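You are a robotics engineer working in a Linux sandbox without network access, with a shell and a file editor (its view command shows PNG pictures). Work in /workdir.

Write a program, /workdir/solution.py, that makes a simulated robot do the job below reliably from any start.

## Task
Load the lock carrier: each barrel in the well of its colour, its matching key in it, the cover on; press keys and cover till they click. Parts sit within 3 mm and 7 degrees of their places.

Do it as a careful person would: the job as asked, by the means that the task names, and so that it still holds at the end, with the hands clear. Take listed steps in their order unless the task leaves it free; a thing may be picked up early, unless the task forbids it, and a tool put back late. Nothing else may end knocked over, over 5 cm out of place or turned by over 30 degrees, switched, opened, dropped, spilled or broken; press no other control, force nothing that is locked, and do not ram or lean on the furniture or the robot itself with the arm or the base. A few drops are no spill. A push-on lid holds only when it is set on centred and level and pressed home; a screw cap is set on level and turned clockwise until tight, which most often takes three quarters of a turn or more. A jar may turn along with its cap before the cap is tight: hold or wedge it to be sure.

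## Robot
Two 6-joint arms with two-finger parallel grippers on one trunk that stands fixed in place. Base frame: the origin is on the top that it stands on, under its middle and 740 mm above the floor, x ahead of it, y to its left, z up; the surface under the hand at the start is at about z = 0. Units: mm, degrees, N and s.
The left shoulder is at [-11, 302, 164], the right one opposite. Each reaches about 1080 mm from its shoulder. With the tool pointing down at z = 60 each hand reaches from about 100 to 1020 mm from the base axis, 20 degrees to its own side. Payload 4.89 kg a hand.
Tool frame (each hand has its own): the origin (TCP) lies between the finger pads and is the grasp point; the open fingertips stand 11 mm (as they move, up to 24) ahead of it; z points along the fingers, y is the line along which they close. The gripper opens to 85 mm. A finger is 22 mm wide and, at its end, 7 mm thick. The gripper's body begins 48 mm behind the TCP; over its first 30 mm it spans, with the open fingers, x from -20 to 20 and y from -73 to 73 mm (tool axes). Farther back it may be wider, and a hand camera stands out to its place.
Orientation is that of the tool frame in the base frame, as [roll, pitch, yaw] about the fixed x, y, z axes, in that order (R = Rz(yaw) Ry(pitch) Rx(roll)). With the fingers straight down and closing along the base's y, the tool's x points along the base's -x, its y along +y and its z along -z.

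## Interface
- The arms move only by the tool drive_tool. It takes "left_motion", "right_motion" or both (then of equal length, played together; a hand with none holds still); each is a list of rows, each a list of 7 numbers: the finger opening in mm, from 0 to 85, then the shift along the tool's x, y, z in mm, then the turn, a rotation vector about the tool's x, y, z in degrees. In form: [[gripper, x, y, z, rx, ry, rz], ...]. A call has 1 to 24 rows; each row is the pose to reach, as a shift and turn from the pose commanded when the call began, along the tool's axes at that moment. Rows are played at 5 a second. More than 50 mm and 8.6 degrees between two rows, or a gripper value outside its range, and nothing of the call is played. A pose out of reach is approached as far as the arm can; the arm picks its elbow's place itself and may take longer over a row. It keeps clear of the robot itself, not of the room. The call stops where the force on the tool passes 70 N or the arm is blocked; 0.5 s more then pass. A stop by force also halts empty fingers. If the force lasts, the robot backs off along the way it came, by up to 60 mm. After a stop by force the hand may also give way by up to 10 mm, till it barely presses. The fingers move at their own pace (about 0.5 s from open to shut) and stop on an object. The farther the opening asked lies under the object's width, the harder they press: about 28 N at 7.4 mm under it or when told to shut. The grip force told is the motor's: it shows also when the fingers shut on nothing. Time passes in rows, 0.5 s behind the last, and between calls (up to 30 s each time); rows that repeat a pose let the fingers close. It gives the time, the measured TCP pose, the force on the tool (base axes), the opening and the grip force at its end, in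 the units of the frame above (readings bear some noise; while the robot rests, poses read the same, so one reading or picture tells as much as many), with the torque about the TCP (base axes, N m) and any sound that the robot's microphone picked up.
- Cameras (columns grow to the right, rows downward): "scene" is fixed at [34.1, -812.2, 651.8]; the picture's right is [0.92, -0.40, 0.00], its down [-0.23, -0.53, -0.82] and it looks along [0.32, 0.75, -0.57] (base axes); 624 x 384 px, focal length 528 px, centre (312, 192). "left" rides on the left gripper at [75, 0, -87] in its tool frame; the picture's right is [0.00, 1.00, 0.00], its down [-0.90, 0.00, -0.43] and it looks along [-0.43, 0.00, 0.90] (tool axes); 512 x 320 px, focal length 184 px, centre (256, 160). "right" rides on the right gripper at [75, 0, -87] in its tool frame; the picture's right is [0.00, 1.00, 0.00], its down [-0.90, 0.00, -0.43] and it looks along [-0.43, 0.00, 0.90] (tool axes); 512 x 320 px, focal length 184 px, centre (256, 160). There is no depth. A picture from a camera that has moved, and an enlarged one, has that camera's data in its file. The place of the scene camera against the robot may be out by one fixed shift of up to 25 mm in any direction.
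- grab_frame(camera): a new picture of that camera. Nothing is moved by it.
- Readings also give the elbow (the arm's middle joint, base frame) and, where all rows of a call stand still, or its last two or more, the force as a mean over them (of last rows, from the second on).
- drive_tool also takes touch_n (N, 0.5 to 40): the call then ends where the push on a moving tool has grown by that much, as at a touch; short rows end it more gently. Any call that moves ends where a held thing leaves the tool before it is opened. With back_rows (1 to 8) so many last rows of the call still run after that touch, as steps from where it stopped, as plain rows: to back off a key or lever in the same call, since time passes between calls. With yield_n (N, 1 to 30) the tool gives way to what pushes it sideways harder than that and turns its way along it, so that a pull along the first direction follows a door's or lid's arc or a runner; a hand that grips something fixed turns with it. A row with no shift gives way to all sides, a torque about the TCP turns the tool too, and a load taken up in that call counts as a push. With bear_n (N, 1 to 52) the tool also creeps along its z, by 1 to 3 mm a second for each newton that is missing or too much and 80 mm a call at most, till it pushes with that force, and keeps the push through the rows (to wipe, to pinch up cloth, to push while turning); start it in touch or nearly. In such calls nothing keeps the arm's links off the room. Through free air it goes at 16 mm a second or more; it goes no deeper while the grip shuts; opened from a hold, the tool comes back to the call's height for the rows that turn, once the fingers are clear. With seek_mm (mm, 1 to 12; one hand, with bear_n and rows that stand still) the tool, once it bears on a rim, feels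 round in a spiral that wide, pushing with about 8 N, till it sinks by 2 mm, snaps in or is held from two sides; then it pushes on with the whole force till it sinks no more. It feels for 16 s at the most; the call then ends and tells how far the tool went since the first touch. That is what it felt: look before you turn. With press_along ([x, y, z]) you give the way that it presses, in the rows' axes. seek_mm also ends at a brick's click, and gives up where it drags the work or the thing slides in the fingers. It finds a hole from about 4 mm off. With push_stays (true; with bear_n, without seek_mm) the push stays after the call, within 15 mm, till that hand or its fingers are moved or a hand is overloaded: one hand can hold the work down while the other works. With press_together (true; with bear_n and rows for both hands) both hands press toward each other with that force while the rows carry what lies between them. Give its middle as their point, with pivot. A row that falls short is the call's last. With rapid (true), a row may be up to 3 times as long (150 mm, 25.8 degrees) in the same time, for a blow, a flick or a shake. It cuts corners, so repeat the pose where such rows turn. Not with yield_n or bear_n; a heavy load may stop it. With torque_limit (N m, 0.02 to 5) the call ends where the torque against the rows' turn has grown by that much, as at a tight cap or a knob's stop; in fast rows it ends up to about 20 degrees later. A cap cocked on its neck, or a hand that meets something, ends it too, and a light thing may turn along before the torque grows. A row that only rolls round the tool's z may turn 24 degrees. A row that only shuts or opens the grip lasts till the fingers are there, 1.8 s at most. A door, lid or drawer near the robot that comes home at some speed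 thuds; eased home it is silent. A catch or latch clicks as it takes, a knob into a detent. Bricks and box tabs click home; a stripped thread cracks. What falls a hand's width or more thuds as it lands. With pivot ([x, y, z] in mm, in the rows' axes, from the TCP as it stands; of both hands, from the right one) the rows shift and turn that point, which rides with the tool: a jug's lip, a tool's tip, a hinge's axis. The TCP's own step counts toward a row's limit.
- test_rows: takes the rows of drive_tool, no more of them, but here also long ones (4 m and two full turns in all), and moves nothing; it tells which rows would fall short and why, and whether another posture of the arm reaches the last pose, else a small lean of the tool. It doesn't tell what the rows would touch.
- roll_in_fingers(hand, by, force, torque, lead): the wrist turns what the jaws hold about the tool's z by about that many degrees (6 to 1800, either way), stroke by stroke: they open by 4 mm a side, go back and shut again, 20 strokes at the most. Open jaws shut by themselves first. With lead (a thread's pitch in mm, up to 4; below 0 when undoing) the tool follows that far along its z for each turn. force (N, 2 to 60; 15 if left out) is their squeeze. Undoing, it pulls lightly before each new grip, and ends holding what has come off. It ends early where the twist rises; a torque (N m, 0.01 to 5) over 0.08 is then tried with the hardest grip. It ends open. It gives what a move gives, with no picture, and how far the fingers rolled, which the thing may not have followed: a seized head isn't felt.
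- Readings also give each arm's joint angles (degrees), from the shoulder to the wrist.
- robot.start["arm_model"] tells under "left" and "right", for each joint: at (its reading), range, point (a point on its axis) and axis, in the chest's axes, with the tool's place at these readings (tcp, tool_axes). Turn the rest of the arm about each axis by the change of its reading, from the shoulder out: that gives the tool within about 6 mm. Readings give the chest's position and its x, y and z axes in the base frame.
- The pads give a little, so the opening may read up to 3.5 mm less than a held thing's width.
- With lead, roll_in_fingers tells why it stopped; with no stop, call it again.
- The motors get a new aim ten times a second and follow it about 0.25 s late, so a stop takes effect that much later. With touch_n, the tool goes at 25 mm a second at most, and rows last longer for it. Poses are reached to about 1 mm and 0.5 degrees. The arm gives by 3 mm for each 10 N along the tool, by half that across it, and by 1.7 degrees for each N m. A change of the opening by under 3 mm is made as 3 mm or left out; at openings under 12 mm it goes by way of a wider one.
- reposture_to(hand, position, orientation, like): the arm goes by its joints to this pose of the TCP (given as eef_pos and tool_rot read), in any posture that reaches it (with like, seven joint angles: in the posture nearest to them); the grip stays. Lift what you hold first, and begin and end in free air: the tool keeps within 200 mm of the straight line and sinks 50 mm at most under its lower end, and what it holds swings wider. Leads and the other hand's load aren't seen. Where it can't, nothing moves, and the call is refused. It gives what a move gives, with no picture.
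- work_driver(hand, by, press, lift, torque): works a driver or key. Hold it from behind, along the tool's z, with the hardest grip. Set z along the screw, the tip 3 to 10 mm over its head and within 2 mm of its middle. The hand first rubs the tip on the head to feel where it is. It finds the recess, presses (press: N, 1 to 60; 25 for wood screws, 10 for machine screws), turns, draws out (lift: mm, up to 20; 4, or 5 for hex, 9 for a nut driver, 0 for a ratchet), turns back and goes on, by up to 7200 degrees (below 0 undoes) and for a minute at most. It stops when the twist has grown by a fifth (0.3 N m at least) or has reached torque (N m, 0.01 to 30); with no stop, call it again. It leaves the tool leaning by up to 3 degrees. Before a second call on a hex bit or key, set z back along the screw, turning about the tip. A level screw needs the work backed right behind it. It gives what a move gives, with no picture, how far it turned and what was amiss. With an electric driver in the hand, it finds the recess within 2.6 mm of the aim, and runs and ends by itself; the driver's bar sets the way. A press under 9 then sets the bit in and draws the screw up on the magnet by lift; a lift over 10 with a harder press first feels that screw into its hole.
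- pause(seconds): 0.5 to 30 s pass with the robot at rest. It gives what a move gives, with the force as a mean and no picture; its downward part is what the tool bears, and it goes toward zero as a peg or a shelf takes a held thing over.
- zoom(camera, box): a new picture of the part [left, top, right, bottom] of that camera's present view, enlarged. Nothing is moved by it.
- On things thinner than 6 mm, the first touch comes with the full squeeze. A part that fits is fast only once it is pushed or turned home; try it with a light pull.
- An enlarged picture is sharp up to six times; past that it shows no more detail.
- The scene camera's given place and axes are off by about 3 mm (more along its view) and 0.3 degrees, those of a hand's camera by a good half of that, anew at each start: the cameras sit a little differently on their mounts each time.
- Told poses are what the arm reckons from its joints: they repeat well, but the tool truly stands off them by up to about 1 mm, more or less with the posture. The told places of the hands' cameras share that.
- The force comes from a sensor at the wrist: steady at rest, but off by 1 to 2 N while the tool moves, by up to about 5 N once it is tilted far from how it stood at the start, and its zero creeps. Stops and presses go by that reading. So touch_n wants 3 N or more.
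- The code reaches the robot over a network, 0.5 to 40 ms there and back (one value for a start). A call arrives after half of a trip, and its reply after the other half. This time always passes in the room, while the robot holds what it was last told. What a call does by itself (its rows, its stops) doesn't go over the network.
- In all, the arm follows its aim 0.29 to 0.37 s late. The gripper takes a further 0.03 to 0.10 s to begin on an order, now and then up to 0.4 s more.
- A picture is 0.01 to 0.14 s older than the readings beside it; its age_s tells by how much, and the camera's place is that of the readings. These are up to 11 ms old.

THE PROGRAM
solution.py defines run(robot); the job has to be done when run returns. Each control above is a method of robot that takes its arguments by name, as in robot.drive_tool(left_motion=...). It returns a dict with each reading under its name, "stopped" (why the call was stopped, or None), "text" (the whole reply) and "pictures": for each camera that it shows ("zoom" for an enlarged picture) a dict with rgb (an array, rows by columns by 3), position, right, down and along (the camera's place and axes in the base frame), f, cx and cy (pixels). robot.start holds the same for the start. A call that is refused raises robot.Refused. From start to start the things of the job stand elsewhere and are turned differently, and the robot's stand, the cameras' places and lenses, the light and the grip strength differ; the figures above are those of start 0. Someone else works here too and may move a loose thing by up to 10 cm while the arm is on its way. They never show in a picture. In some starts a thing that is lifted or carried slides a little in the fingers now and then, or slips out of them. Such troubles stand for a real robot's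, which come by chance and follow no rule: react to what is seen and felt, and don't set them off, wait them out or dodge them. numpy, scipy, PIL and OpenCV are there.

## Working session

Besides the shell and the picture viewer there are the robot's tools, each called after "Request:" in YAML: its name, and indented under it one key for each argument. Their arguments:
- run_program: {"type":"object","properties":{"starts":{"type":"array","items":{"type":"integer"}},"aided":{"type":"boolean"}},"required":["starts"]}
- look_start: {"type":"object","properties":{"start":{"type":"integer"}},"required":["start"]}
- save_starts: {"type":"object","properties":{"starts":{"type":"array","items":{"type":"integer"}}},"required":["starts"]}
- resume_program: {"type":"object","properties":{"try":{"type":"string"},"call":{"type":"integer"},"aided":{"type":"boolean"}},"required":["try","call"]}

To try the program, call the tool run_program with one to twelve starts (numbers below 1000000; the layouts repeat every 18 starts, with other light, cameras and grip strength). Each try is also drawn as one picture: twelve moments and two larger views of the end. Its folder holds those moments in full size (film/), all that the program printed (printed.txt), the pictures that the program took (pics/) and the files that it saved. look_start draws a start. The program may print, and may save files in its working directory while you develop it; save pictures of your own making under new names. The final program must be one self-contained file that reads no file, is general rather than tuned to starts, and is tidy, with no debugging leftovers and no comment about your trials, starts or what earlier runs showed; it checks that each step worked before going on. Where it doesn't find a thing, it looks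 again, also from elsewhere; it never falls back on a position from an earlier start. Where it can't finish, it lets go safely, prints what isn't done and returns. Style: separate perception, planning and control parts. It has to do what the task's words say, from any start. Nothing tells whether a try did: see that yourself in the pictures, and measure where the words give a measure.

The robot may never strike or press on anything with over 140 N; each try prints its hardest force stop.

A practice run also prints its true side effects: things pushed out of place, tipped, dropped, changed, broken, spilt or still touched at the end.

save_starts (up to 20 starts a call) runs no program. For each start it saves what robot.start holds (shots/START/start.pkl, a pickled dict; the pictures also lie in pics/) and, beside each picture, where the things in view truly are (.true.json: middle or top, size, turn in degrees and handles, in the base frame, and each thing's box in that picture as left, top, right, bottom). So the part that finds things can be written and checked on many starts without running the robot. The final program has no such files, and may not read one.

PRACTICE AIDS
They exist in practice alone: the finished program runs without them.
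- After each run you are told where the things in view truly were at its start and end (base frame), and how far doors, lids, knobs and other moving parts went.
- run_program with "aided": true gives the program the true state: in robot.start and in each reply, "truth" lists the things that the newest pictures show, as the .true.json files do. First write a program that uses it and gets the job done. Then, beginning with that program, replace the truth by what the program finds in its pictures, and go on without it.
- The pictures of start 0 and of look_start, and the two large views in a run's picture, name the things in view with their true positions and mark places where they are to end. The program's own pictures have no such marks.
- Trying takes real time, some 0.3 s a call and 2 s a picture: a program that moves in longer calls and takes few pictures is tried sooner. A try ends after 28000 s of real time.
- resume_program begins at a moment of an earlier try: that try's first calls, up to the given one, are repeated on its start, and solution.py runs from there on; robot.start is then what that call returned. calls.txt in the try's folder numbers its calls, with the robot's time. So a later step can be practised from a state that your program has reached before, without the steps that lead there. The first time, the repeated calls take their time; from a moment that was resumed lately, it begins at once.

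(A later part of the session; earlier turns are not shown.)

```bash
cd /workdir; cat src/d_things.py
```

```text
# ======================================================================================
# Perception: the things and where they are
# ======================================================================================

# How a kind of thing can rest, a point in its coloured part, the area (mm2) that this part can show,
# how many mm of picture it takes to find the thing, and where and how widely to look at it in the fingers.
Kind = namedtuple("Kind", "name shape rests anchor patch search_span held_point held_span")
Fit = namedtuple("Fit", "merit pose")

BARRELS = Kind("barrel", BARREL, [BARREL.resting(turn) for turn in (
    np.eye(4), spin(X, 90) @ spin(Z, BARREL_ROLL), spin(X, 90) @ spin(Z, -BARREL_ROLL), spin(X, -90), spin(X, 90),
    spin(X, 180))], (0, 0, 35), (25, 1800), 110, (0, 0, 24), 70)
KEYS = Kind("key", KEY, [KEY.resting(spin(Y, 90))], (0, 0, 14), (25, 1800), 110, (0, 0, 5), 60)
COVERS = Kind("cover", COVER, [COVER.resting(turn) for turn in (np.eye(4), spin(X, 90))], (0, 0, 84), (250, 3500), 330, (0, 0, 84), 110)

KEY_IN_BOARD = shift(0, 0, KEY_SHOULDER)
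ANY_TURNS = np.array([frame(rotation=turn) for turn in Rotation.random(2000, random_state=0).as_matrix()])
FAIR_FIT, SURE_FIT, SEATED_FIT, FINE_FIT = 0.27, 0.45, 0.55, 0.65
# How high over its seat a thing can be and yet have entered it.
ENTERED = 11.0

# How far off a first guess is likely to be, along and about the axes of the base, the seat or the tool.
RESTING_SPREAD = (4, 4, 0.15, 0.2, 0.2, 8)
TUMBLED_SPREAD = (2, 2, 0.7, 6, 6, 6)
SEATED_SPREAD = (0.7, 0.7, 1.5, 0.5, 0.5, 2)
HELD_SPREAD = (0.3, 0.4, 0.4, 0.4, 0.5, 1.5)
SLID_SPREAD = (0.5, 0.4, 1, 0.5, 3, 3)


class Thing:
    """A part that goes into the carrier. Its pose is None while its place is not known."""

    def __init__(self, kind, colour):
        self.kind, self.shape, self.colour = kind, kind.shape, colour
        self.name = "cover" if kind is COVERS else f"{colour} {kind.name}"
        self.pose, self.merit = None, 0.0
        self.seated, self.clicked, self.pushes = False, False, 0

    def forget(self):
        self.pose, self.merit = None, 0.0

    def distance(self, point, pose):
        """How far the thing would be from a point if it were at a pose."""
        return np.linalg.norm(carry(pose, self.shape.skin) - point, axis=1).min()


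def in_socket(thing, pose):
    """Whether a pose is that of a key which stands in the keys' block."""
    return thing.kind is KEYS and lean(pose) < 3 and abs(pose[2, 3] - KEY_SHOULDER) < 1.5


def blocks_of(things):
    return [block.moved(pose) for shape, pose in things for block in shape.blocks]


def surface(solids, points, margin=0.0):
    """The height of the table, or of solids on it that are grown by a margin, under points."""
    heights, slack = np.zeros(points.shape[:-1]), 1.5 * abs(margin)
    for solid in solids:
        near = ((points[..., :2] > solid.low[:2] - slack) & (points[..., :2] < solid.high[:2] + slack)).all(-1)
        heights[near] = np.maximum(heights[near], solid.top(points[near], margin))
    return heights


class Scene:
    """What is known of the table."""

    def __init__(self):
        self.carrier = self.wells = self.board = self.leaflet = None
        self.sockets = {}
        self.things = [Thing(kind, colour) for kind in (BARRELS, KEYS) for colour in COLOURS] + [Thing(COVERS, "maroon")]

    def seats(self, thing):
        """The poses in which a thing is home."""
        if thing.kind is COVERS:
            seat = raised(self.carrier, PLATE_TOP)
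        else:
            above_barrel = (KEYWAY_Y, PLATE_TOP + BARREL_HEIGHT) if thing.kind is KEYS else (0, PLATE_TOP)
            seat = self.carrier @ shift(self.wells[thing.colour], *above_barrel)
        return np.array([seat] if thing.kind is BARRELS else [seat, seat @ spin(Z, 180)])

    def move_carrier(self, pose):
        for thing in self.things:
            if thing.seated:
                thing.pose = pose @ inverse(self.carrier) @ thing.pose
        self.carrier = pose

    def place(self, thing, fit):
        thing.merit, thing.pose = fit
        if in_socket(thing, fit.pose) and fit.merit > SURE_FIT:
            self._note_socket(thing, raised(on_floor(fit.pose), KEY_SHOULDER))

    def _note_socket(self, key, socket):
        """Keep a key's socket. If that was elsewhere before, the whole block has been moved."""
        before = self.sockets.get(key.colour, socket)
        socket = min(socket, socket @ spin(Z, 180), key=lambda option: apart(option, before)[1])
        if 8 < apart(socket, before)[0] < 130:
            self.sockets = {colour: socket @ inverse(before) @ pose for colour, pose in self.sockets.items()}
            for other in self.things:
                if other is not key and other.pose is not None and in_socket(other, other.pose):
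                    other.pose = socket @ inverse(before) @ other.pose
        self.sockets[key.colour] = socket

    def seat_near(self, thing, pose):
        """The seat that is nearest to a pose."""
        return min(self.seats(thing), key=lambda seat: apart(seat, pose)[1])

    def sits(self, thing, rise):
        """Whether a thing is in its seat, or no more than so much above it."""
        step = offset(self.seat_near(thing, thing.pose), thing.pose)
        return np.hypot(*step[:2]) < 3 and -3 < step[2] < rise and np.linalg.norm(step[3:]) < 7

    def supports(self):
        """The shapes and poses of what things can rest on, apart from the table."""
        supports = [(CARRIER, self.carrier), (BOARD, self.board)] + [(KEY_SOCKET, pose) for pose in self.sockets.values()]
        return [(shape, pose) for shape, pose in supports if pose is not None]

    def others(self, thing=None):
        """The shapes and poses of the other things."""
        others = [(other.shape, other.pose) for other in self.things if other is not thing] + [(LEAFLET, self.leaflet)]
        return [(shape, pose) for shape, pose in others if pose is not None]

    def screens(self, thing, pose):
        """The shapes and poses of what can hide a thing at a pose."""
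        socket = [(KEY_SOCKET, raised(on_floor(pose), KEY_SHOULDER))] if in_socket(thing, pose) else []
        return self.others(thing) + [(shape, raised(place, -2.0)) for shape, place in self.supports() + socket]

    def solids(self, thing=None):
        """Everything that is in the way, apart from one thing."""
        return blocks_of(self.supports() + self.others(thing))

    def ground(self, points, margin=0.0):
        """The height of the table or of the supports, grown by a margin, under points."""
        return surface(blocks_of(self.supports()), points, margin).round()

    def rested(self, thing, pose):
        """A pose moved up or down till the thing just touches what is under it."""
        points = carry(pose, thing.shape.probes)
        return raised(pose, (surface(self.solids(thing), points, -1.0) - points[:, 2]).max())

    def bears(self, shape, poses):
        """Which poses have their foot on the surface that is there, give or take some mm sideways."""
        points = carry(poses, shape.probes)
        feet = points[..., 2].min(1)
        unsure = (self.board is None) & (np.abs(feet - BOARD_TOP) < 1)
        return unsure | np.any([np.abs(self.ground(points, margin).max(1) - feet) < 2.5 for margin in (-14, -4, 4)], axis=0)

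    def admits(self, thing, pose):
        """Whether a thing can be at a pose without reaching into the carrier or the keys' block."""
        solids = blocks_of([(shape, place) for shape, place in self.supports()
                            if shape is CARRIER or (shape is KEY_SOCKET and not in_socket(thing, pose))])
        return all(solid.distance(carry(pose, thing.shape.probes)).min() > -2.5 for solid in solids)

    def explains(self, view, pixel, colour, enough):
        """Whether a pixel of a colour shows something that is known well enough."""
        known = [(thing.shape, thing.pose) for thing in self.things if thing.pose is not None
                 and (thing.seated or thing.merit >= enough if thing.colour == colour else not thing.seated)]
        return view.hidden(view.meet([pixel], 0.0), known + ([] if self.leaflet is None else [(LEAFLET, self.leaflet)]), 3.0)[0]

    def fixtures(self, colour):
        """The corners of what has a colour and is not loose: labels, lettering, the leaflet's hem and the things that are home."""
        bodies = [(thing.pose, solid.corners) for thing in self.things if thing.seated and thing.colour == colour
                  for solid in thing.shape.solids if solid.paint == "own"]
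        if colour in (self.wells or {}):
            bodies += [(self.carrier, at_height(*label)) for label in well_labels(self.wells[colour])]
        if colour == "white":
            bodies += [(self.carrier, LETTERING), *((self.leaflet, piece) for piece in LEAFLET_HEM)]
        return [carry(pose, corners) for pose, corners in bodies if pose is not None]


def refit(view, thing, guess, spread, others=(), pivot=None, alone=True):
    """The fit of a thing near a guess. Its merit, from 0 to 1, goes by the thing's colour and by its edges.

    Where the thing is alone, more of its colour round about counts against the fit.
    """
    pose, support = measure(view, thing.shape, guess, spread, pivot, others=others)
    shown, right, around = own_areas(view, thing.shape, thing.colour, pose)
    return Fit(right / max(shown + alone * max(around - right, 0), 60.0) * (0.2 + 0.8 * support), pose)


def best_fit(view, thing, fits):
    """The fit that is good in itself and explains much of the picture."""
    if not fits:
        return Fit(0.0, None)
    scores = paint_score(view, thing.shape, thing.colour, np.array([fit.pose for fit in fits]))
    return fits[np.argmax([fit.merit * max(score, 1.0) for fit, score in zip(fits, scores)])]


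def credible(view, thing, fit):
    """A fit marked down if it has a key stand in the keys' block where no pine shows round it."""
    if not in_socket(thing, fit.pose):
        return fit
    points = carry(fit.pose, grid((-16, -10, 10, 16), range(-16, 17, 8), [0]))
    rows, columns, seen = view.lookup(points)
    seen &= ~view.hidden(points, [(KEY, fit.pose)], 2.0)
    pine = np.median(view.paint("pine")[rows, columns][seen]) if seen.any() else 0.0
    return Fit(fit.merit * (0.5 + 0.5 * pine), fit.pose)


def fit_resting(view, thing, pixels, scene):
    """The best fit of a thing that rests on level ground with its coloured part at one of the pixels."""
    shape, kind = thing.shape, thing.kind
    rests = [raised(rest, height) for rest in kind.rests for height in (0, BOARD_TOP, PLATE_TOP, KEY_SHOULDER, CARRIER_TOP)]
    guesses = np.concatenate([guesses_at(view, pixel, kind.anchor, rests, 20) for pixel in pixels])
    guesses = [guesses[scene.bears(shape, guesses)]]
    guesses += [guesses_at(view, pixel, kind.anchor, [KEY_IN_BOARD], 20) for pixel in pixels if kind is KEYS]
    guesses = np.concatenate(guesses)
    spread = (6, 6, 0, 0, 0, 6) if kind is COVERS else (3, 3, 0, 0, 0, 9)
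    poses = best_guesses(view, shape, thing.colour, guesses, 7, spread)[:2 if kind is COVERS else 4] if len(guesses) else []
    poses = [improve(view, shape, thing.colour, pose, (1, 1, 0, 0, 0, 3), count=None) for pose in poses]
    fits = [refit(view, thing, pose, RESTING_SPREAD, scene.screens(thing, pose)) for pose in [*poses, thing.pose] if pose is not None]
    return best_fit(view, thing, [credible(view, thing, fit) for fit in fits if scene.admits(thing, fit.pose)])


def settle(view, thing, poses, solids):
    """Poses slid along their lines of sight till they touch what is under them."""
    poses, anchors = poses.copy(), carry(poses, [thing.kind.anchor])[:, 0]
    rays = unit(view.position - anchors)
    for share in (1.0, 0.7, 0.5, 0.0):
        points = carry(poses, thing.shape.probes)
        sunk = (surface(solids, points, -1.0) - points[..., 2]).max(1, keepdims=True)
        poses[:, :3, 3] += sunk * (share * rays / np.maximum(rays[:, 2:], 0.3) if share else Z)
    return poses


def is_propped(shape, pose, solids):
    """Whether a pose is borne by the table and the solids widely enough not to topple."""
    points = carry(pose, shape.points)
    feet = points[np.min([points[:, 2], *(solid.distance(points) for solid in solids)], axis=0) < 3.0, :2].astype(np.float32)
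    return (len(feet) > 2 and np.hypot(*np.ptp(feet, axis=0)) > 12
            and cv2.pointPolygonTest(cv2.convexHull(feet), carry(pose, shape.middle)[:2].tolist(), True) > -5)


def fit_tumbled(view, thing, pixels, scene):
    """The best fit of a thing that lies anyhow, as after a fall, with its coloured part at the first pixel."""
    shape, colour, solids = thing.shape, thing.colour, scene.solids(thing)
    guesses = ANY_TURNS.copy()
    guesses[:, :3, 3] = view.meet(pixels[0], 30.0) - carry(guesses, [thing.kind.anchor])[:, 0]
    poses = best_guesses(view, shape, colour, settle(view, thing, guesses, solids), 6, (2, 2, 0, 9, 9, 9))[:4]
    poses = [improve(view, shape, colour, pose, (1, 1, 0, 4, 4, 4), count=1500) for pose in settle(view, thing, poses, solids)]
    fits = [refit(view, thing, pose, TUMBLED_SPREAD, scene.screens(thing, pose)) for pose in settle(view, thing, np.array(poses), solids)]
    return best_fit(view, thing, [fit for fit in fits if is_propped(shape, fit.pose, solids)])


def recognise(view, thing, pixels, scene):
    """The best fit of a thing whose coloured part is at one of the pixels. Level rests go first."""
    if not pixels:
        known = thing.pose
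        return Fit(0.0, None) if known is None else refit(view, thing, known, RESTING_SPREAD, scene.screens(thing, known))
    resting = fit_resting(view, thing, pixels, scene)
    if resting.merit > FINE_FIT:
        return resting
    merit, pose = fit_tumbled(view, thing, pixels, scene)
    return Fit(merit - 0.1, pose) if merit - 0.1 > resting.merit else resting


def fit_seated(view, thing, scene):
    """The best fit of a thing in its seat, be it home or not."""
    seat = scene.seats(thing)[0]
    fits = [refit(view, thing, raised(seat, rise), SEATED_SPREAD, scene.screens(thing, seat), seat, False) for rise in (0, 4.5, 9)]
    return max(fits, key=lambda fit: fit.merit - 0.01 * abs(fit.pose[2, 3] - seat[2, 3]))


def fit_held(view, thing, held):
    """The fit of a thing between the fingers, and whether it has slid from where it was held.

    It is taken to have slid down or swung between the pads only if that fits clearly better.
    """
    guess, pivot = view.tool @ held, view.tool @ shift(0, 0, 15)
    still = refit(view, thing, guess, HELD_SPREAD, pivot=pivot, alone=False)
    if still.merit > FINE_FIT:
        return still, False
    down = unit(-view.tool[2, :3] * (1, 0, 1))
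    steps = np.array([np.r_[far * down, 0, swing, twist] for far, swing, twist
                      in grid(np.arange(0, 13, 1.5), range(-90, 91, 5), (-12, 0, 12))])
    guesses = np.array([pivot @ nudge(step) @ inverse(pivot) @ guess for step in steps])
    likely = np.exp(-((steps / (40, 1, 40, 1, 120, 80)) ** 2).sum(1))
    best = np.argsort(-paint_score(view, thing.shape, thing.colour, guesses, 700) * likely)[:6]
    fits = [refit(view, thing, guesses[k], SLID_SPREAD, pivot=pivot, alone=False) for k in best]
    slid = best_fit(view, thing, [Fit(merit - apart(pose, guess)[1] / 200, pose) for merit, pose in fits])
    return (slid, True) if slid.merit > max(1.15 * still.merit + 0.05, 0.4) else (still, False)


def is_gone(view, thing, scene):
    """Whether a view shows that a thing is not where it was."""
    anchor = carry(thing.pose, [thing.kind.anchor])
    shown, _, around = own_areas(view, thing.shape, thing.colour, thing.pose)
    return (shown * view.scale(anchor[0]) ** 2 > 90 and around < 0.2 * shown
            and not view.hidden(anchor, scene.others(thing), 4.0)[0])


def label_likeness(view, carrier, sides, others=()):
    """How much the labels on some sides of each well (rows) look like each colour (columns)."""
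    likeness = []
    for x in WELL_X:
        points = carry(carrier, grid(x + np.arange(-9, 10, 3), LABEL_Y * np.array(sides), [CARRIER_TOP]))
        rows, columns, seen = view.lookup(points)
        seen &= ~view.hidden(points, others, 2.0)
        likeness.append([view.paint(colour)[rows, columns][seen].sum() / max(seen.sum(), 4) for colour in COLOURS])
    return np.array(likeness)


def read_wells(view, carrier):
    """The x of each colour's well in the carrier's frame, or None."""
    likeness = label_likeness(view, carrier, (-1, 1))
    wells = likeness.argmax(0)
    return dict(zip(COLOURS, WELL_X[wells])) if len(set(wells)) == len(COLOURS) and likeness.max(0).min() > 0.3 else None


def is_out_of_step(view, carrier, wells, others):
    """Whether the labels on the camera's side tell that a pose of the carrier is off by whole wells, or end for end."""
    if not wells:
        return False
    side = 1 if carry(inverse(carrier), view.position)[1] > LABEL_Y else -1
    likeness = label_likeness(view, carrier, [side], others)[:, np.argsort([wells[colour] for colour in COLOURS])]
    return max(np.trace(rows, k) for rows in (likeness, likeness[::-1]) for k in range(-4, 5)) > np.trace(likeness) + 0.4


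def search_carrier(view, wells, others):
    """The carrier's pose in a view that shows most of it, or None. Its wells need not be known."""
    guesses = [guesses_at(view, pixel, (x, y, z), [np.eye(4)], 6)
               for colour in COLOURS[:5] for pixel in view.blobs(colour, CARRIER_TOP, 60, 700)[:4]
               for x in ([wells[colour]] if wells else WELL_X) for y, z in ((LABEL_Y, CARRIER_TOP), (-36, PLATE_TOP))]
    if not guesses:
        return None
    guesses = np.concatenate(guesses)
    ranked = guesses[np.argsort(-paint_score(view, CARRIER, None, guesses, 700))[:40]]
    best = [pose for pose in ranked if not is_out_of_step(view, pose, wells, others)][:4]
    trials = [improve(view, CARRIER, None, pose @ spin(Z, turn), (4, 4, 0, 0, 0, 3), count=2000)
              for pose in best for turn in ([0] if wells else [0, 180])]
    if not trials:
        return None
    return follow_carrier(view, trials[paint_score(view, CARRIER, None, np.array(trials)).argmax()], wells, others)


def follow_carrier(view, guess, wells, others):
    """The carrier's exact pose if it is within a few mm of the guess, or None."""
    spread = (5, 5, 0.5, 0.1, 0.1, 3) if view.eye.calibrated else (5, 5, 3, 0.4, 0.4, 3)
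    pose, support = measure(view, CARRIER, guess, spread, expected=on_floor(guess), reaches=(2.5, 1.2, 0.6), others=others)
    return on_floor(pose) if support > 0.55 and not is_out_of_step(view, pose, wells, others) else None


def follow_board(view, guess, others):
    """The pose of the barrels' board near a guess, and the support of its edges."""
    near = improve(view, BOARD, None, guess, (3, 3, 0, 0, 0, 2), count=None)
    pose, support = measure(view, BOARD, near, (9, 9, 1, 0.2, 0.2, 4), expected=guess, reaches=(6, 3, 1.5), others=others)
    return on_floor(pose), support


def search_board(view, carrier, others):
    """The pose of the barrels' board in a wide view, or None."""
    places = grid(np.arange(160, 500, 25), np.arange(-400, 401, 25), [0])
    guesses = spread_out(places[np.linalg.norm(places - carrier[:3, 3], axis=1) > 130], range(0, 180, 15))
    pose = follow_board(view, best_guesses(view, BOARD, None, guesses, 2, (10, 10, 0, 0, 0, 6))[0], others)[0]
    area, share = paint_share(view, BOARD, "dark", pose)
    return pose if area > 20000 and share > 0.6 else None


def board_now(view, scene):
    """The pose of the barrels' board: measured anew if a wide view shows it well, else as it was."""
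    area, share = paint_share(view, BOARD, "dark", scene.board)
    pose, support = follow_board(view, scene.board, scene.others())
    if area > 30000 and support > 0.8:
        return pose
    moved = search_board(view, scene.carrier, scene.others()) if area > 15000 and share < 0.7 else None
    return moved if moved is not None and paint_share(view, BOARD, "dark", moved)[1] > share + 0.12 else scene.board


def leaflet_shows(view, pose):
    """Whether the leaflet's foot is seen at a pose; None where too little of that is in view."""
    (area, printed), (_, bare) = (paint_share(view, LEAFLET_FOOT, paint, pose) for paint in ("print", "table"))
    return None if area < 4000 else printed > 0.72 and bare > 0.6


def search_leaflet(view):
    """The leaflet's pose in a wide view, or None."""
    guesses = spread_out(grid(np.arange(340, 620, 14), np.arange(-360, 300, 40), [0]), range(-42, 43, 7))
    pose = best_guesses(view, LEAFLET_FOOT, None, guesses, 3, (6, 25, 0, 0, 0, 3), count=900)[0]
    slid = np.array([pose @ shift(0, y, 0) for y in range(-240, 241, 8)])
    pose = improve(view, LEAFLET_FOOT, None, slid[paint_score(view, LEAFLET_FOOT, None, slid).argmax()],
                   (2, 6, 0, 0, 0, 1), count=None)
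    return on_floor(pose) if leaflet_shows(view, pose) else None
```

```bash
cd /workdir; cat src/e_arm.py src/f_plan.py
```

```text
# ======================================================================================
# Planning: the arms
# ======================================================================================

UPPER_ARM, FOREARM, WRIST_LINK, WRIST_OFFSET, TOOL_LENGTH = 425.0, 392.2, 100.0, 134.0, 242.0
SHOULDER_SWING = 210.0
HAND_RODS = [((0, 0, -200), (0, 0, -110), 40), ((0, -40, -60), (0, 40, -60), 35),
             ((0, -25, 5), (0, 25, 5), 22), ((50, 0, -115), (81, 0, -99), 20)]
TRUNK = [(np.array([0, 0, 0.0]), np.array([0, 0, 110.0]), 34), (np.array([-15, 0, 120.0]), np.array([-190, 0, 760.0]), 14)]
BENCH, BENCH_GAP = box((690, 1500), (-1500, 1500), (0, 600)), 130.0
# How far an arm keeps from the rest of the robot, by choice and at the least, and how far its load does.
AMPLE_LEEWAY, LEAST_LEEWAY, LOAD_LEEWAY = 32.0, 15.0, 22.0
CRUISING_HEIGHTS = (92, 125, 170, 230, 290)
FIRST_RISES = (30, 16)
SIDESTEPS = [(0, 0, 0), (50, 0, 0), (35, -35, 0), (35, 35, 0), (0, -50, 0), (0, 50, 0), (90, 0, 0)]
OUTWARD = np.array([0, 0.6, -1.0, -0.4, 0, 0])
DOWN = spin(Y, 180)


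class Linkage:
    """The kinematics of an arm with its elbow up. All methods take and give stacks.

    The six angles (radians) are the heading of the arm, the shoulder, the elbow, the wrist's bend
    in the arm's plane, its bend out of that plane and its roll.
    """

    def __init__(self, model, chest):
        self.base = np.add(model["point"][0], chest)
        self.inward = -np.sign(self.base[1])
        heading_range, shoulder, _, elbow, bend, _, roll = model["range"]
        limits = np.array([heading_range, shoulder, elbow, bend, (-72, 72), roll]) + (3, -3)
        self.low, self.high = np.radians(limits).T

    @staticmethod
    def _plane(angle):
        ahead = np.stack([np.cos(angle), np.sin(angle), np.zeros_like(angle)], -1)
        return ahead, np.cross(Z, ahead)

    def angles(self, tools):
        """The angles that reach tool poses, and whether they are within the joints' ranges."""
        forward = tools[:, :3, 2]
        wrist = tools[:, :3, 3] - TOOL_LENGTH * forward - self.base
        aside = self.inward * WRIST_OFFSET / np.maximum(np.hypot(wrist[:, 0], wrist[:, 1]), WRIST_OFFSET)
        turn = np.arctan2(wrist[:, 1], wrist[:, 0]) - np.arcsin(aside)
        ahead, across = self._plane(turn)
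        link = unit(np.cross(forward, across))
        out, up = dot(wrist - WRIST_LINK * link, ahead), (wrist - WRIST_LINK * link)[:, 2]
        cosine = (out ** 2 + up ** 2 - UPPER_ARM ** 2 - FOREARM ** 2) / (2 * UPPER_ARM * FOREARM)
        elbow = np.arccos(np.clip(cosine, -1, 1))
        shoulder = np.arctan2(out, up) - np.arctan2(FOREARM * np.sin(elbow), UPPER_ARM + FOREARM * np.cos(elbow))
        bend = shoulder + elbow + np.arctan2(link[:, 2], dot(link, ahead))
        roll = np.arctan2(dot(np.cross(-link, tools[:, :3, 0]), forward), dot(-link, tools[:, :3, 0]))
        angles = np.stack([turn, shoulder, elbow, bend, np.arcsin(np.clip(dot(forward, across), -1, 1)), roll], -1)
        within = ((angles > self.low) & (angles < self.high)).all(-1)
        return angles, within & (cosine < 0.96) & (np.abs(aside) < 0.9)

    def _chain(self, angles):
        turn, shoulder, elbow, bend, swing, roll = angles.T[..., None]
        ahead, across = self._plane(turn[:, 0])
        at_elbow = self.base + UPPER_ARM * (np.sin(shoulder) * ahead + np.cos(shoulder) * Z)
        at_wrist = at_elbow + FOREARM * (np.sin(shoulder + elbow) * ahead + np.cos(shoulder + elbow) * Z)
        link = np.cos(bend - shoulder - elbow) * ahead + np.sin(bend - shoulder - elbow) * Z
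        forward = np.cos(swing) * np.cross(across, link) + np.sin(swing) * across
        sideways = -np.cos(roll) * link - np.sin(roll) * np.cross(forward, link)
        return at_elbow, at_wrist, self.inward * WRIST_OFFSET * across, link, forward, sideways

    def tools(self, angles):
        _, at_wrist, aside, link, forward, sideways = self._chain(angles)
        tools = np.tile(np.eye(4), (len(angles), 1, 1))
        tools[:, :3, 0], tools[:, :3, 1], tools[:, :3, 2] = sideways, np.cross(forward, sideways), forward
        tools[:, :3, 3] = at_wrist + aside + WRIST_LINK * link + TOOL_LENGTH * forward
        return tools

    def resting(self):
        """The tool pose, high up, at which the arm is least in the way of the other."""
        return self.tools(np.radians([[35 * self.inward, -12, 40, 58, 0, 0]]))[0]

    def rods(self, angles):
        """Rods (from, to, radius) for the foot, the shoulder, the upper arm, the forearm, the wrist and the hand."""
        at_elbow, at_wrist, aside, link, forward, _ = self._chain(angles)
        base, centre = np.broadcast_to(self.base, aside.shape), at_wrist + aside + WRIST_LINK * link
        tools = self.tools(angles)
        return [(base * (1, 1, 0), base, 70), (base, base + 1.1 * aside, 66), (base + aside, at_elbow + aside, 54),
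                (at_elbow, at_wrist, 44), (at_wrist, at_wrist + aside, 46), (at_wrist + aside - 25 * link, centre, 44),
                (centre - 25 * forward, centre + 60 * forward, 44),
                *[(*carry(tools, ends).transpose(1, 0, 2), radius) for *ends, radius in HAND_RODS]]


def rod_gap(points, rod):
    """The least distance from each stack of points to a rod."""
    start, end, radius = rod
    along, relative = (end - start)[..., None, :], points - start[..., None, :]
    share = np.clip(dot(relative, along) / dot(along, along), 0, 1)
    return np.linalg.norm(relative - share[..., None] * along, axis=-1).min(-1) - radius


@functools.lru_cache(None)
def hand_skin(opening):
    fingers = finger_solids(opening)
    return np.r_[skin(fingers[:4], 5.0), skin(fingers[4:] + HAND_BODY, 13.0)]


class Room:
    """The space that an arm has: between the things, the trunk and the other arm."""

    def __init__(self, linkage, solids, other_arm):
        self.linkage, self.solids, self.rods = linkage, solids + [BENCH], TRUNK + other_arm

    def _gaps(self, points, solids, far):
        low, high = points.min(1), points.max(1)
        gaps = np.full((len(points), len(solids)), far)
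        for k, solid in enumerate(solids):
            near = ((low < solid.high + far) & (high > solid.low - far)).all(1)
            if near.any():
                gaps[near, k] = np.minimum(solid.distance(points[near]).min(1), far)
        return gaps

    def gaps(self, poses, points, far=20.0):
        """For each pose: how near the points that ride on it come to each solid, up to so far."""
        return self._gaps(carry(poses, points), self.solids, far)

    def leeway(self, tools):
        """How far the arm stays from the rest of the robot, and from things that it nears, at tool poses; -inf out of reach."""
        angles, within = self.linkage.angles(tools)
        rods, gaps = self.linkage.rods(angles[within]), []
        for k, (start, end, radius) in enumerate(rods[2:], 2):
            points = start[:, None] + np.linspace(0, 1, 12 if k < 4 else 4)[:, None] * (end - start)[:, None]
            gaps += [rod_gap(points, rod) - radius for rod in self.rods + (rods[:3] if k > 3 else [])]
            if 2 < k < 7:
                nearest = np.minimum(self._gaps(points, self.solids, radius + 21.0).min(1), points[..., 2].min(1))
                gaps.append(np.where(nearest > radius + 20, np.inf, nearest - radius - 20 + LEAST_LEEWAY))
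        leeway = np.full(len(tools), -np.inf)
        leeway[within] = np.min(gaps, axis=0)
        return leeway

    def spares_robot(self, tools, load):
        """Whether a load's points keep off the robot along tool poses, or at least come no nearer than at the first."""
        if load is None:
            return True
        rods = self.linkage.rods(self.linkage.angles(tools)[0])
        gaps = np.min([rod_gap(carry(tools, load), rod) for rod in self.rods + rods[:4]], axis=0)
        return gaps.min() > min(LOAD_LEEWAY, gaps[0] - 2)

    def passes(self, tools, points, margin):
        """Which tool poses keep the points off the solids and the table."""
        return (self.gaps(tools, points).min(1) > margin) & (carry(tools, points)[..., 2].min(1) > margin)

    def lift(self, start, opening, load):
        """Tool poses that lift a load clear, step aside if the robot is over it, and go on to cruising height; or None."""
        for rise, step in itertools.product(FIRST_RISES, SIDESTEPS):
            clear = raised(start, rise)
            aside = frame(step) @ clear
            top = hoisted(aside, swept(load), CRUISING_HEIGHTS[0])
            way = np.array([start, clear, *between(clear, aside, 15, 9), *between(aside, top, 30, 9)])
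            if self.spares_robot(way, load) and (not any(step) or (
                    self.leeway(way).min() > LEAST_LEEWAY and self.passes(way[2:], np.r_[hand_skin(round(opening)), load], 4.0).all())):
                return [clear, aside, top]
        return None

    def routes(self, start, goal, opening, load=None):
        """Lists of tool poses that lead up from start, across and down to goal; the roomy and low ones first."""
        points = hand_skin(round(opening)) if load is None else np.r_[hand_skin(round(opening)), swept(load)]
        tight = []
        for height in CRUISING_HEIGHTS:
            hoists = np.array([hoisted(pose, points, height) for pose in (start, goal)])
            ends, reached = self.linkage.angles(hoists)
            lowest, leeway_at_start = self.gaps(hoists, points).min(), self.leeway(hoists)[0]
            rise, fall = [start, *between(start, hoists[0], 30, 9)], between(hoists[1], goal, 30, 9)
            if not reached[1] or lowest < 1.5 or not self.spares_robot(np.array(rise + fall), load):
                continue
            for bulge in (0.0, 0.3, 0.6):
                share = np.linspace(0, 1, int(np.abs(ends[1] - ends[0]).max() / 0.04) + 3)[1:, None]
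                across = self.linkage.tools(ends[0] + share * (ends[1] - ends[0]) + bulge * np.sin(np.pi * share) * OUTWARD)
                leeway = self.leeway(across[1:]).min()
                if (leeway > min(LEAST_LEEWAY, leeway_at_start - 2) and self.passes(across, points, min(15.0, lowest - 1)).all()
                        and self.spares_robot(np.array([start, *across]), load)):
                    if leeway > AMPLE_LEEWAY:
                        yield [hoists[0], *across, goal]
                    else:
                        tight.append([hoists[0], *across, goal])
        yield from tight


def hoisted(tool, points, height):
    """The tool raised, if need be, till none of its points is below a height."""
    return raised(tool, max(0.0, height - carry(tool, points)[:, 2].min()))


def load_points(shape, held):
    """Points of a held thing in the tool frame."""
    return carry(held, shape.skin[::3])


def swept(load):
    """Points of the space that a load takes even if it swings between the pads."""
    return np.concatenate([carry(spin(Y, angle), load) for angle in (-45, 0, 45)])


# ======================================================================================
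# Planning: grasps
# ======================================================================================

# A way to hold a thing, in its own frame: the line along which the fingers close, a line across that, the middle
# between the pads, the width, points of the two faces, the lowest z for the fingertips, and a cost.
Pinch = namedtuple("Pinch", "axis across middle width faces lowest cost")
# Tool poses in the frame of a thing that hold it by one pinch, the opening to come with, and their costs.
Grasps = namedtuple("Grasps", "width opening tools costs")
# How much wider than the thing the fingers open, how far the hand keeps from others, and how it may dodge them.
Care = namedtuple("Care", "play margin dodges")

ROOMY = Care(14.0, 3.0, [(0, 0, 0)])
CRAMPED = Care(6.0, 0.7, grid((0, -7, 7), [0], (0, -4)))
NEIGHBOURHOOD = 110.0
REACH_PAST, FLOOR_GAP, LEAVING_PLAY, LOOK_BACK = 7.0, 1.2, 7.0, 75.0


def barrel_pinch(angle, height, lowest, cost):
    axis = carry(spin(Z, angle), X)
    ends = [max(KEYWAY_Y * Y + 8.5 * outward, -11.5 * Y + 5 * outward, key=outward.dot) for outward in (axis, -axis)]
    faces = [end + np.outer(np.arange(BARREL_HEIGHT), Z) for end in ends]
    return Pinch(axis, Z, np.mean(ends, axis=0) + height * Z, axis @ (ends[0] - ends[1]), faces, lowest, cost)


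def flat_pinch(axis, across, middle, size, lowest, cost):
    """The size is that between the faces, then that of a face at right angles to and along the line across."""
    width, breadth, height = size
    face = grid(np.linspace(-breadth, breadth, 9) / 2, np.linspace(-height, height, 13) / 2) @ (np.cross(across, axis), across)
    return Pinch(axis, across, np.array(middle, float), width, [middle + face + side * axis * width / 2 for side in (1, -1)],
                 lowest, cost)


def wall_pinch(x, side):
    """Across a long wall of the cover, from its rim to its top."""
    faces = [grid(x + np.arange(-12, 13, 3), [27.5 * side], [z]) for z in (0, COVER_TOP)]
    return Pinch(Z, Y, np.array([x, 19 * side, COVER_TOP / 2]), COVER_TOP, faces, -np.inf, 12 + abs(x) / 5)


PINCHES = {
    "barrel": [barrel_pinch(0, 32, 24.5, 0), barrel_pinch(90, 32, 24.5, 8), barrel_pinch(0, 24, 6, 2),
               barrel_pinch(BARREL_ROLL, 24, 6, 3), barrel_pinch(-BARREL_ROLL, 24, 6, 3),
               flat_pinch(Z, Y, (0, 3, BARREL_HEIGHT / 2), (BARREL_HEIGHT, 10, 26), -np.inf, 6)],
    "key": [flat_pinch(Y, Z, (0, 0, 13), (22, 3, 18), 4, 0), flat_pinch(X, Z, (0, 0, 13), (7, 18, 18), 5, 6),
            flat_pinch(Z, X, (0, 0, (KEY_HEAD - KEY_BLADE) / 2), (KEY_HEAD + KEY_BLADE, 4, 2.5), -np.inf, 6)],
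    "cover": [flat_pinch(Y, Z, (0, 0, 84), (14, 20, 12), COVER_TOP + 1.5, 0),
              flat_pinch(X, Z, (0, 0, 84), (70, 8, 12), COVER_TOP + 1.5, 3),
              *(wall_pinch(x, side) for x, side in grid((0, -40, 40, -80, 80), (-1, 1)))]}
# The ways in which a thing stands firm on the table. From the first it goes home most easily.
FIRM_RESTS = {"barrel": BARRELS.rests[:3], "key": [KEY.resting(spin(Y, angle)) for angle in (90, -90)],
              "cover": [COVER.resting(spin(X, angle)) for angle in (0, 90, -90)]}
# How far the tool may lean against a thing's own axis to put it home.
HOMING_LEAN = {"barrel": 37, "key": 67, "cover": 20}


def opening_for(width, play):
    return min(85, round(width + play))


def backed(tools, distance):
    return tools @ shift(0, 0, -distance)


def hold(tool, pinch):
    """The length (mm) over which the pads touch, on the side where it is shorter."""
    lengths = []
    for face in pinch.faces:
        across, _, along = carry(inverse(tool), face).T
        touched = (np.abs(across) < 10.5) & (np.abs(along - fingertip(pinch.width) + 19) < 18.5)
        lengths.append(np.hypot(np.ptp(across[touched]), np.ptp(along[touched])) if touched.any() else 0.0)
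    return min(lengths)


def grasps_of(thing, pose, pinch, care):
    """The grasps from above that a pinch gives on a thing at a pose."""
    tip, foot = fingertip(pinch.width), carry(pose, thing.shape.corners)[:, 2].min()
    tips = grid((-11, 11), (-pinch.width / 2 - 7.5, pinch.width / 2 + 7.5), [tip])
    opening, tools, costs = opening_for(pinch.width, care.play), [], []
    for axis, tilt, dodge in itertools.product((pinch.axis, -pinch.axis), range(-180, 180, 15), care.dodges):
        tool = frame(pinch.middle, np.c_[np.cross(pinch.across, axis), axis, -pinch.across]) @ spin(Y, tilt)
        if lean(pose @ tool) < 100:
            continue
        tool = hoisted(tool @ frame(dodge) @ shift(0, 0, REACH_PAST - tip), tips, pinch.lowest)
        tool = inverse(pose) @ hoisted(pose @ tool, tips, foot + FLOOR_GAP)
        length = hold(tool, pinch)
        if length > 2.5 and min(solid.distance(carry(tool, hand_skin(opening))).min() for solid in thing.shape.blocks) > 0.5:
            tools.append(tool)
            costs.append(pinch.cost + 20 / length + np.linalg.norm(dodge) / 5)
    return Grasps(pinch.width, opening, np.reshape(tools, (-1, 4, 4)), np.array(costs))


def sight_costs(hand, tools):
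    """What it costs that the camera looks at the TCP from a low angle."""
    upward = unit(tools[:, :3, :3] @ hand.eye.mount[:3, 3])[:, 2]
    return np.maximum(np.degrees(np.arccos(upward)) - 55, 0) / 6


def stance_costs(room, tools, width, opening, margin):
    """What it costs to take or leave a thing at tool poses; infinite where the arm can't."""
    costs = ((180 - lean(tools)) / 30) ** 2
    for poses in (tools, backed(tools, LOOK_BACK), raised(tools, 90)):
        live = np.flatnonzero(np.isfinite(costs))
        leeway = room.leeway(poses[live])
        costs[live] += np.where(leeway > LEAST_LEEWAY, np.maximum(AMPLE_LEEWAY - leeway, 0) / 12, np.inf)
    stances = [(backed(tools, back), opening) for back in (0, 15, 40, LOOK_BACK)]
    for poses, gap in stances + [(raised(tools, up), round(width)) for up in (0, 20, 50)]:
        live = np.flatnonzero(np.isfinite(costs))
        gaps = room.gaps(raised(poses[live], margin), hand_skin(gap))
        free = (gaps.min(1) > margin) & (carry(poses[live], hand_skin(gap))[..., 2].min(1) > 0)
        costs[live] += np.where(free, (np.maximum(12 - gaps, 0) ** 2).sum(1) / 90, np.inf)
    return costs


# ======================================================================================
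# Planning: moves
# ======================================================================================

# A hand comes with an opening, takes a thing of some width by a grasp (the tool in the thing's frame)
# and brings it to a goal: home, or a spot on the table.
Move = namedtuple("Move", "cost hand width opening grasp goal home")


def travel_costs(linkage, first, second):
    return 0.4 * np.abs(linkage.angles(first)[0] - linkage.angles(second)[0]).max(1)


def alike(tools, tool):
    """Which tool poses are much the same as one."""
    gaps = np.abs(tools - tool)
    return (gaps[:, :3, :3].max((1, 2)) < 0.16) & (gaps.max((1, 2)) < 15)


def failure_costs(hand, tools):
    """A pose is shunned after one failure and ruled out after two."""
    count = sum(alike(tools, failed) for failed in hand.failures)
    return np.where(count > 1, np.inf, 6.0 * count)


class Planner:
    """Chooses the hand, the grasp and the goal for the next move of a thing."""

    def __init__(self, scene, hands):
        self.scene, self.hands = scene, hands

    def room(self, hand, thing=None, as_it_is=False):
        """The space of a hand, without the thing that it handles. The other hand is at rest, or where it is."""
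        other, = (other for other in self.hands if other is not hand)
        angles = other.linkage.angles((other.tool if as_it_is else other.rest)[None])[0]
        return Room(hand.linkage, self.scene.solids(thing), other.linkage.rods(angles))

    def viewpoints(self, hand, point, distance, slant, facing):
        """Tool poses whose camera sees a point from a distance, those nearest to a heading first.

        The slant is the angle between the line of sight and the tool's z axis.
        """
        room, camera = self.room(hand), hand.eye.mount[:3, 3] + distance * carry(spin(Y, -slant), Z)
        turns = sorted(itertools.product(range(-60, 61, 15), (10, 25, -5)), key=lambda turn: abs(turn[0]) + 2 * abs(turn[1] - 11))
        tools = np.array([frame(point) @ spin(Z, facing + yaw) @ DOWN @ spin(Y, pitch) @ frame(-camera) for yaw, pitch in turns])
        tools = tools[room.leeway(tools) > AMPLE_LEEWAY]
        return tools[room.passes(tools, hand_skin(85), 18.0)]

    def picks(self, thing, pose, care):
        """For each hand and pinch: the grasps that the hand can take on a thing at a pose."""
        options = [grasps_of(thing, pose, pinch, care) for pinch in PINCHES[thing.kind.name]]
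        picks = []
        for hand in self.hands:
            room = self.room(hand, thing)
            for width, opening, grasps, costs in options:
                tools = pose @ grasps
                costs = costs + stance_costs(room, tools, width, opening, care.margin) + sight_costs(hand, tools)
                costs += travel_costs(hand.linkage, tools, hand.tool[None]) + failure_costs(hand, tools)
                costs += 2.0 * (not hand.working) - 1.5 * alike(backed(tools, LOOK_BACK), hand.tool)
                picks.append((hand, room, Grasps(width, opening, grasps[np.isfinite(costs)], costs[np.isfinite(costs)])))
        return picks

    def moves(self, thing, pose, picks, goals, home, margin):
        """The moves of a thing from a pose to any of the goals, by the best few grasps of each pick; the cheapest first."""
        moves = []
        for hand, room, (width, opening, grasps, costs) in picks:
            useful = 0
            for cost, grasp in sorted(zip(costs, grasps), key=lambda pair: pair[0]):
                if useful == 5 or (home and lean(grasp) < 180 - HOMING_LEAN[thing.kind.name]):
                    continue
                tools = goals @ grasp
                totals = cost + stance_costs(room, tools, width, opening_for(width, LEAVING_PLAY), margin)
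                totals += travel_costs(hand.linkage, tools, (pose @ grasp)[None]) + failure_costs(hand, tools)
                totals += sight_costs(hand, tools) if home else np.linalg.norm(goals[:, :2, 3] - pose[:2, 3], axis=1) / 150
                moves += [Move(total, hand, width, opening, grasp, goal, home) for total, goal in zip(totals, goals) if total < np.inf]
                useful += np.isfinite(totals).any()
        return sorted(moves, key=lambda move: move.cost)

    def spots(self, thing, rest, count=90):
        """Poses of a thing on open, level ground, spread over the middle of the table and not under a shoulder."""
        shape, scene = thing.shape, self.scene
        poses = spread_out(grid(np.arange(210, 451, 30), np.arange(-390, 391, 30), [0]), range(0, 360, 30)) @ rest
        points = carry(poses, shape.skin[::5])
        heights = scene.ground(points, 12).max(1)
        core = 0.7 * points + 0.3 * points.mean(1, keepdims=True)
        poses[:, 2, 3] += heights
        from_arms = np.min([np.linalg.norm((points - hand.linkage.base)[..., :2], axis=2).min(1) for hand in self.hands], axis=0)
        poses = poses[(heights <= BOARD_TOP) & (scene.ground(core, -8).min(1) == heights) & (from_arms > SHOULDER_SWING)]
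        tall = Room(None, [solid for solid in scene.solids(thing) if solid.high[2] > BOARD_TOP + 2], [])
        poses = poses[tall.gaps(poses, shape.skin[::5], 40.0).min(1) > 30]
        order = np.linalg.norm(poses[:, :2, 3] - (320, 0), axis=1) + np.random.default_rng(2).uniform(0, 400, len(poses))
        return poses[np.argsort(order)[:count]]

    def set_downs(self, thing, pose, picks):
        """For each way to set a thing down, firmly or else as it is: the best move to each open spot."""
        first, *others = FIRM_RESTS[thing.kind.name]
        rests = [first, *sorted(others, key=lambda rest: -rest[2, :3] @ pose[2, :3])]
        if max(rest[2, :3] @ pose[2, :3] for rest in rests) < 0.99:
            rests.append(thing.shape.resting(frame(rotation=pose[:3, :3])))
        for rest in rests:
            best = {}
            for move in self.moves(thing, pose, picks, self.spots(thing, rest), False, 4.0):
                best.setdefault(move.goal.tobytes(), move)
            yield list(best.values())

    def lifting(self, thing, pose, move):
        """The tool poses by which a move lifts a thing from a pose, or None."""
        load = load_points(thing.shape, inverse(move.grasp))
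        return self.room(move.hand, thing).lift(pose @ move.grasp, move.width, load)

    def carrying(self, thing, pose, move):
        """The routes by which a move can take a thing, once lifted from a pose, to its goal."""
        lift, load = self.lifting(thing, pose, move), load_points(thing.shape, inverse(move.grasp))
        return self.room(move.hand, thing).routes(lift[-1], move.goal @ move.grasp, move.width, load) if lift else ()

    def homing(self, thing, pose, picks):
        """The best move that takes a thing from a pose straight home, or None."""
        moves = self.moves(thing, pose, picks, self.scene.seats(thing), True, 1.0)
        return next((move for move in moves[:12] if any(self.carrying(thing, pose, move))), None)

    def goes_home(self, thing, pose, with_stop):
        """Whether a thing can be brought home from a pose, straight or by way of being stood upright."""
        picks = self.picks(thing, pose, ROOMY)
        return self.homing(thing, pose, picks) is not None or with_stop and any(
            any(self.carrying(thing, pose, move)) and self.goes_home(thing, move.goal, False)
            for move in next(self.set_downs(thing, pose, picks))[:3])

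    def search(self, thing, care):
        """The first move on the way home that has the fewest stops on the table, two at the most; or None."""
        picks = self.picks(thing, thing.pose, care)
        move = self.homing(thing, thing.pose, picks)
        if move is not None:
            return move
        for with_stop, options in zip((False, True), itertools.tee(self.set_downs(thing, thing.pose, picks))):
            for move in (move for moves in options for move in moves[:3] + moves[3::6]):
                if any(self.carrying(thing, thing.pose, move)) and self.goes_home(thing, move.goal, with_stop):
                    return move
        return None

    def plan(self, thing):
        """The next move of a thing: home if that can be, else to a spot where it can be taken anew; or None."""
        return self.search(thing, ROOMY) or self.search(thing, CRAMPED) or self.clearing(thing, thing.pose[:3, 3])

    def clearing(self, thing, point):
        """A move that sets a thing down well away from a point, or None."""
        for care in (ROOMY, CRAMPED):
            for move in itertools.chain.from_iterable(self.set_downs(thing, thing.pose, self.picks(thing, thing.pose, care))):
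                if thing.distance(point, move.goal) > NEIGHBOURHOOD and any(self.carrying(thing, thing.pose, move)):
                    return move
        return None

    def _holding(self, hand, move):
        """The load of a hand, its pose, and the one grasp that the hand has on it."""
        grasps = Grasps(move.width, move.opening, inverse(hand.held)[None], [0.0])
        return hand.load, hand.tool @ hand.held, [(hand, self.room(hand, hand.load), grasps)]

    def aside(self, hand, move):
        """A move that sets the load of a hand down on an open spot, or None."""
        return next((moves[0] for moves in self.set_downs(*self._holding(hand, move)) if moves), None)

    def onward(self, hand, move):
        """A move kept up for the load as it lies in the fingers now, else one that sets it aside; or None."""
        goals = self.scene.seats(hand.load) if move.home else move.goal[None]
        moves = self.moves(*self._holding(hand, move), goals, move.home, 0.0)
        return moves[0] if moves else self.aside(hand, move)
```

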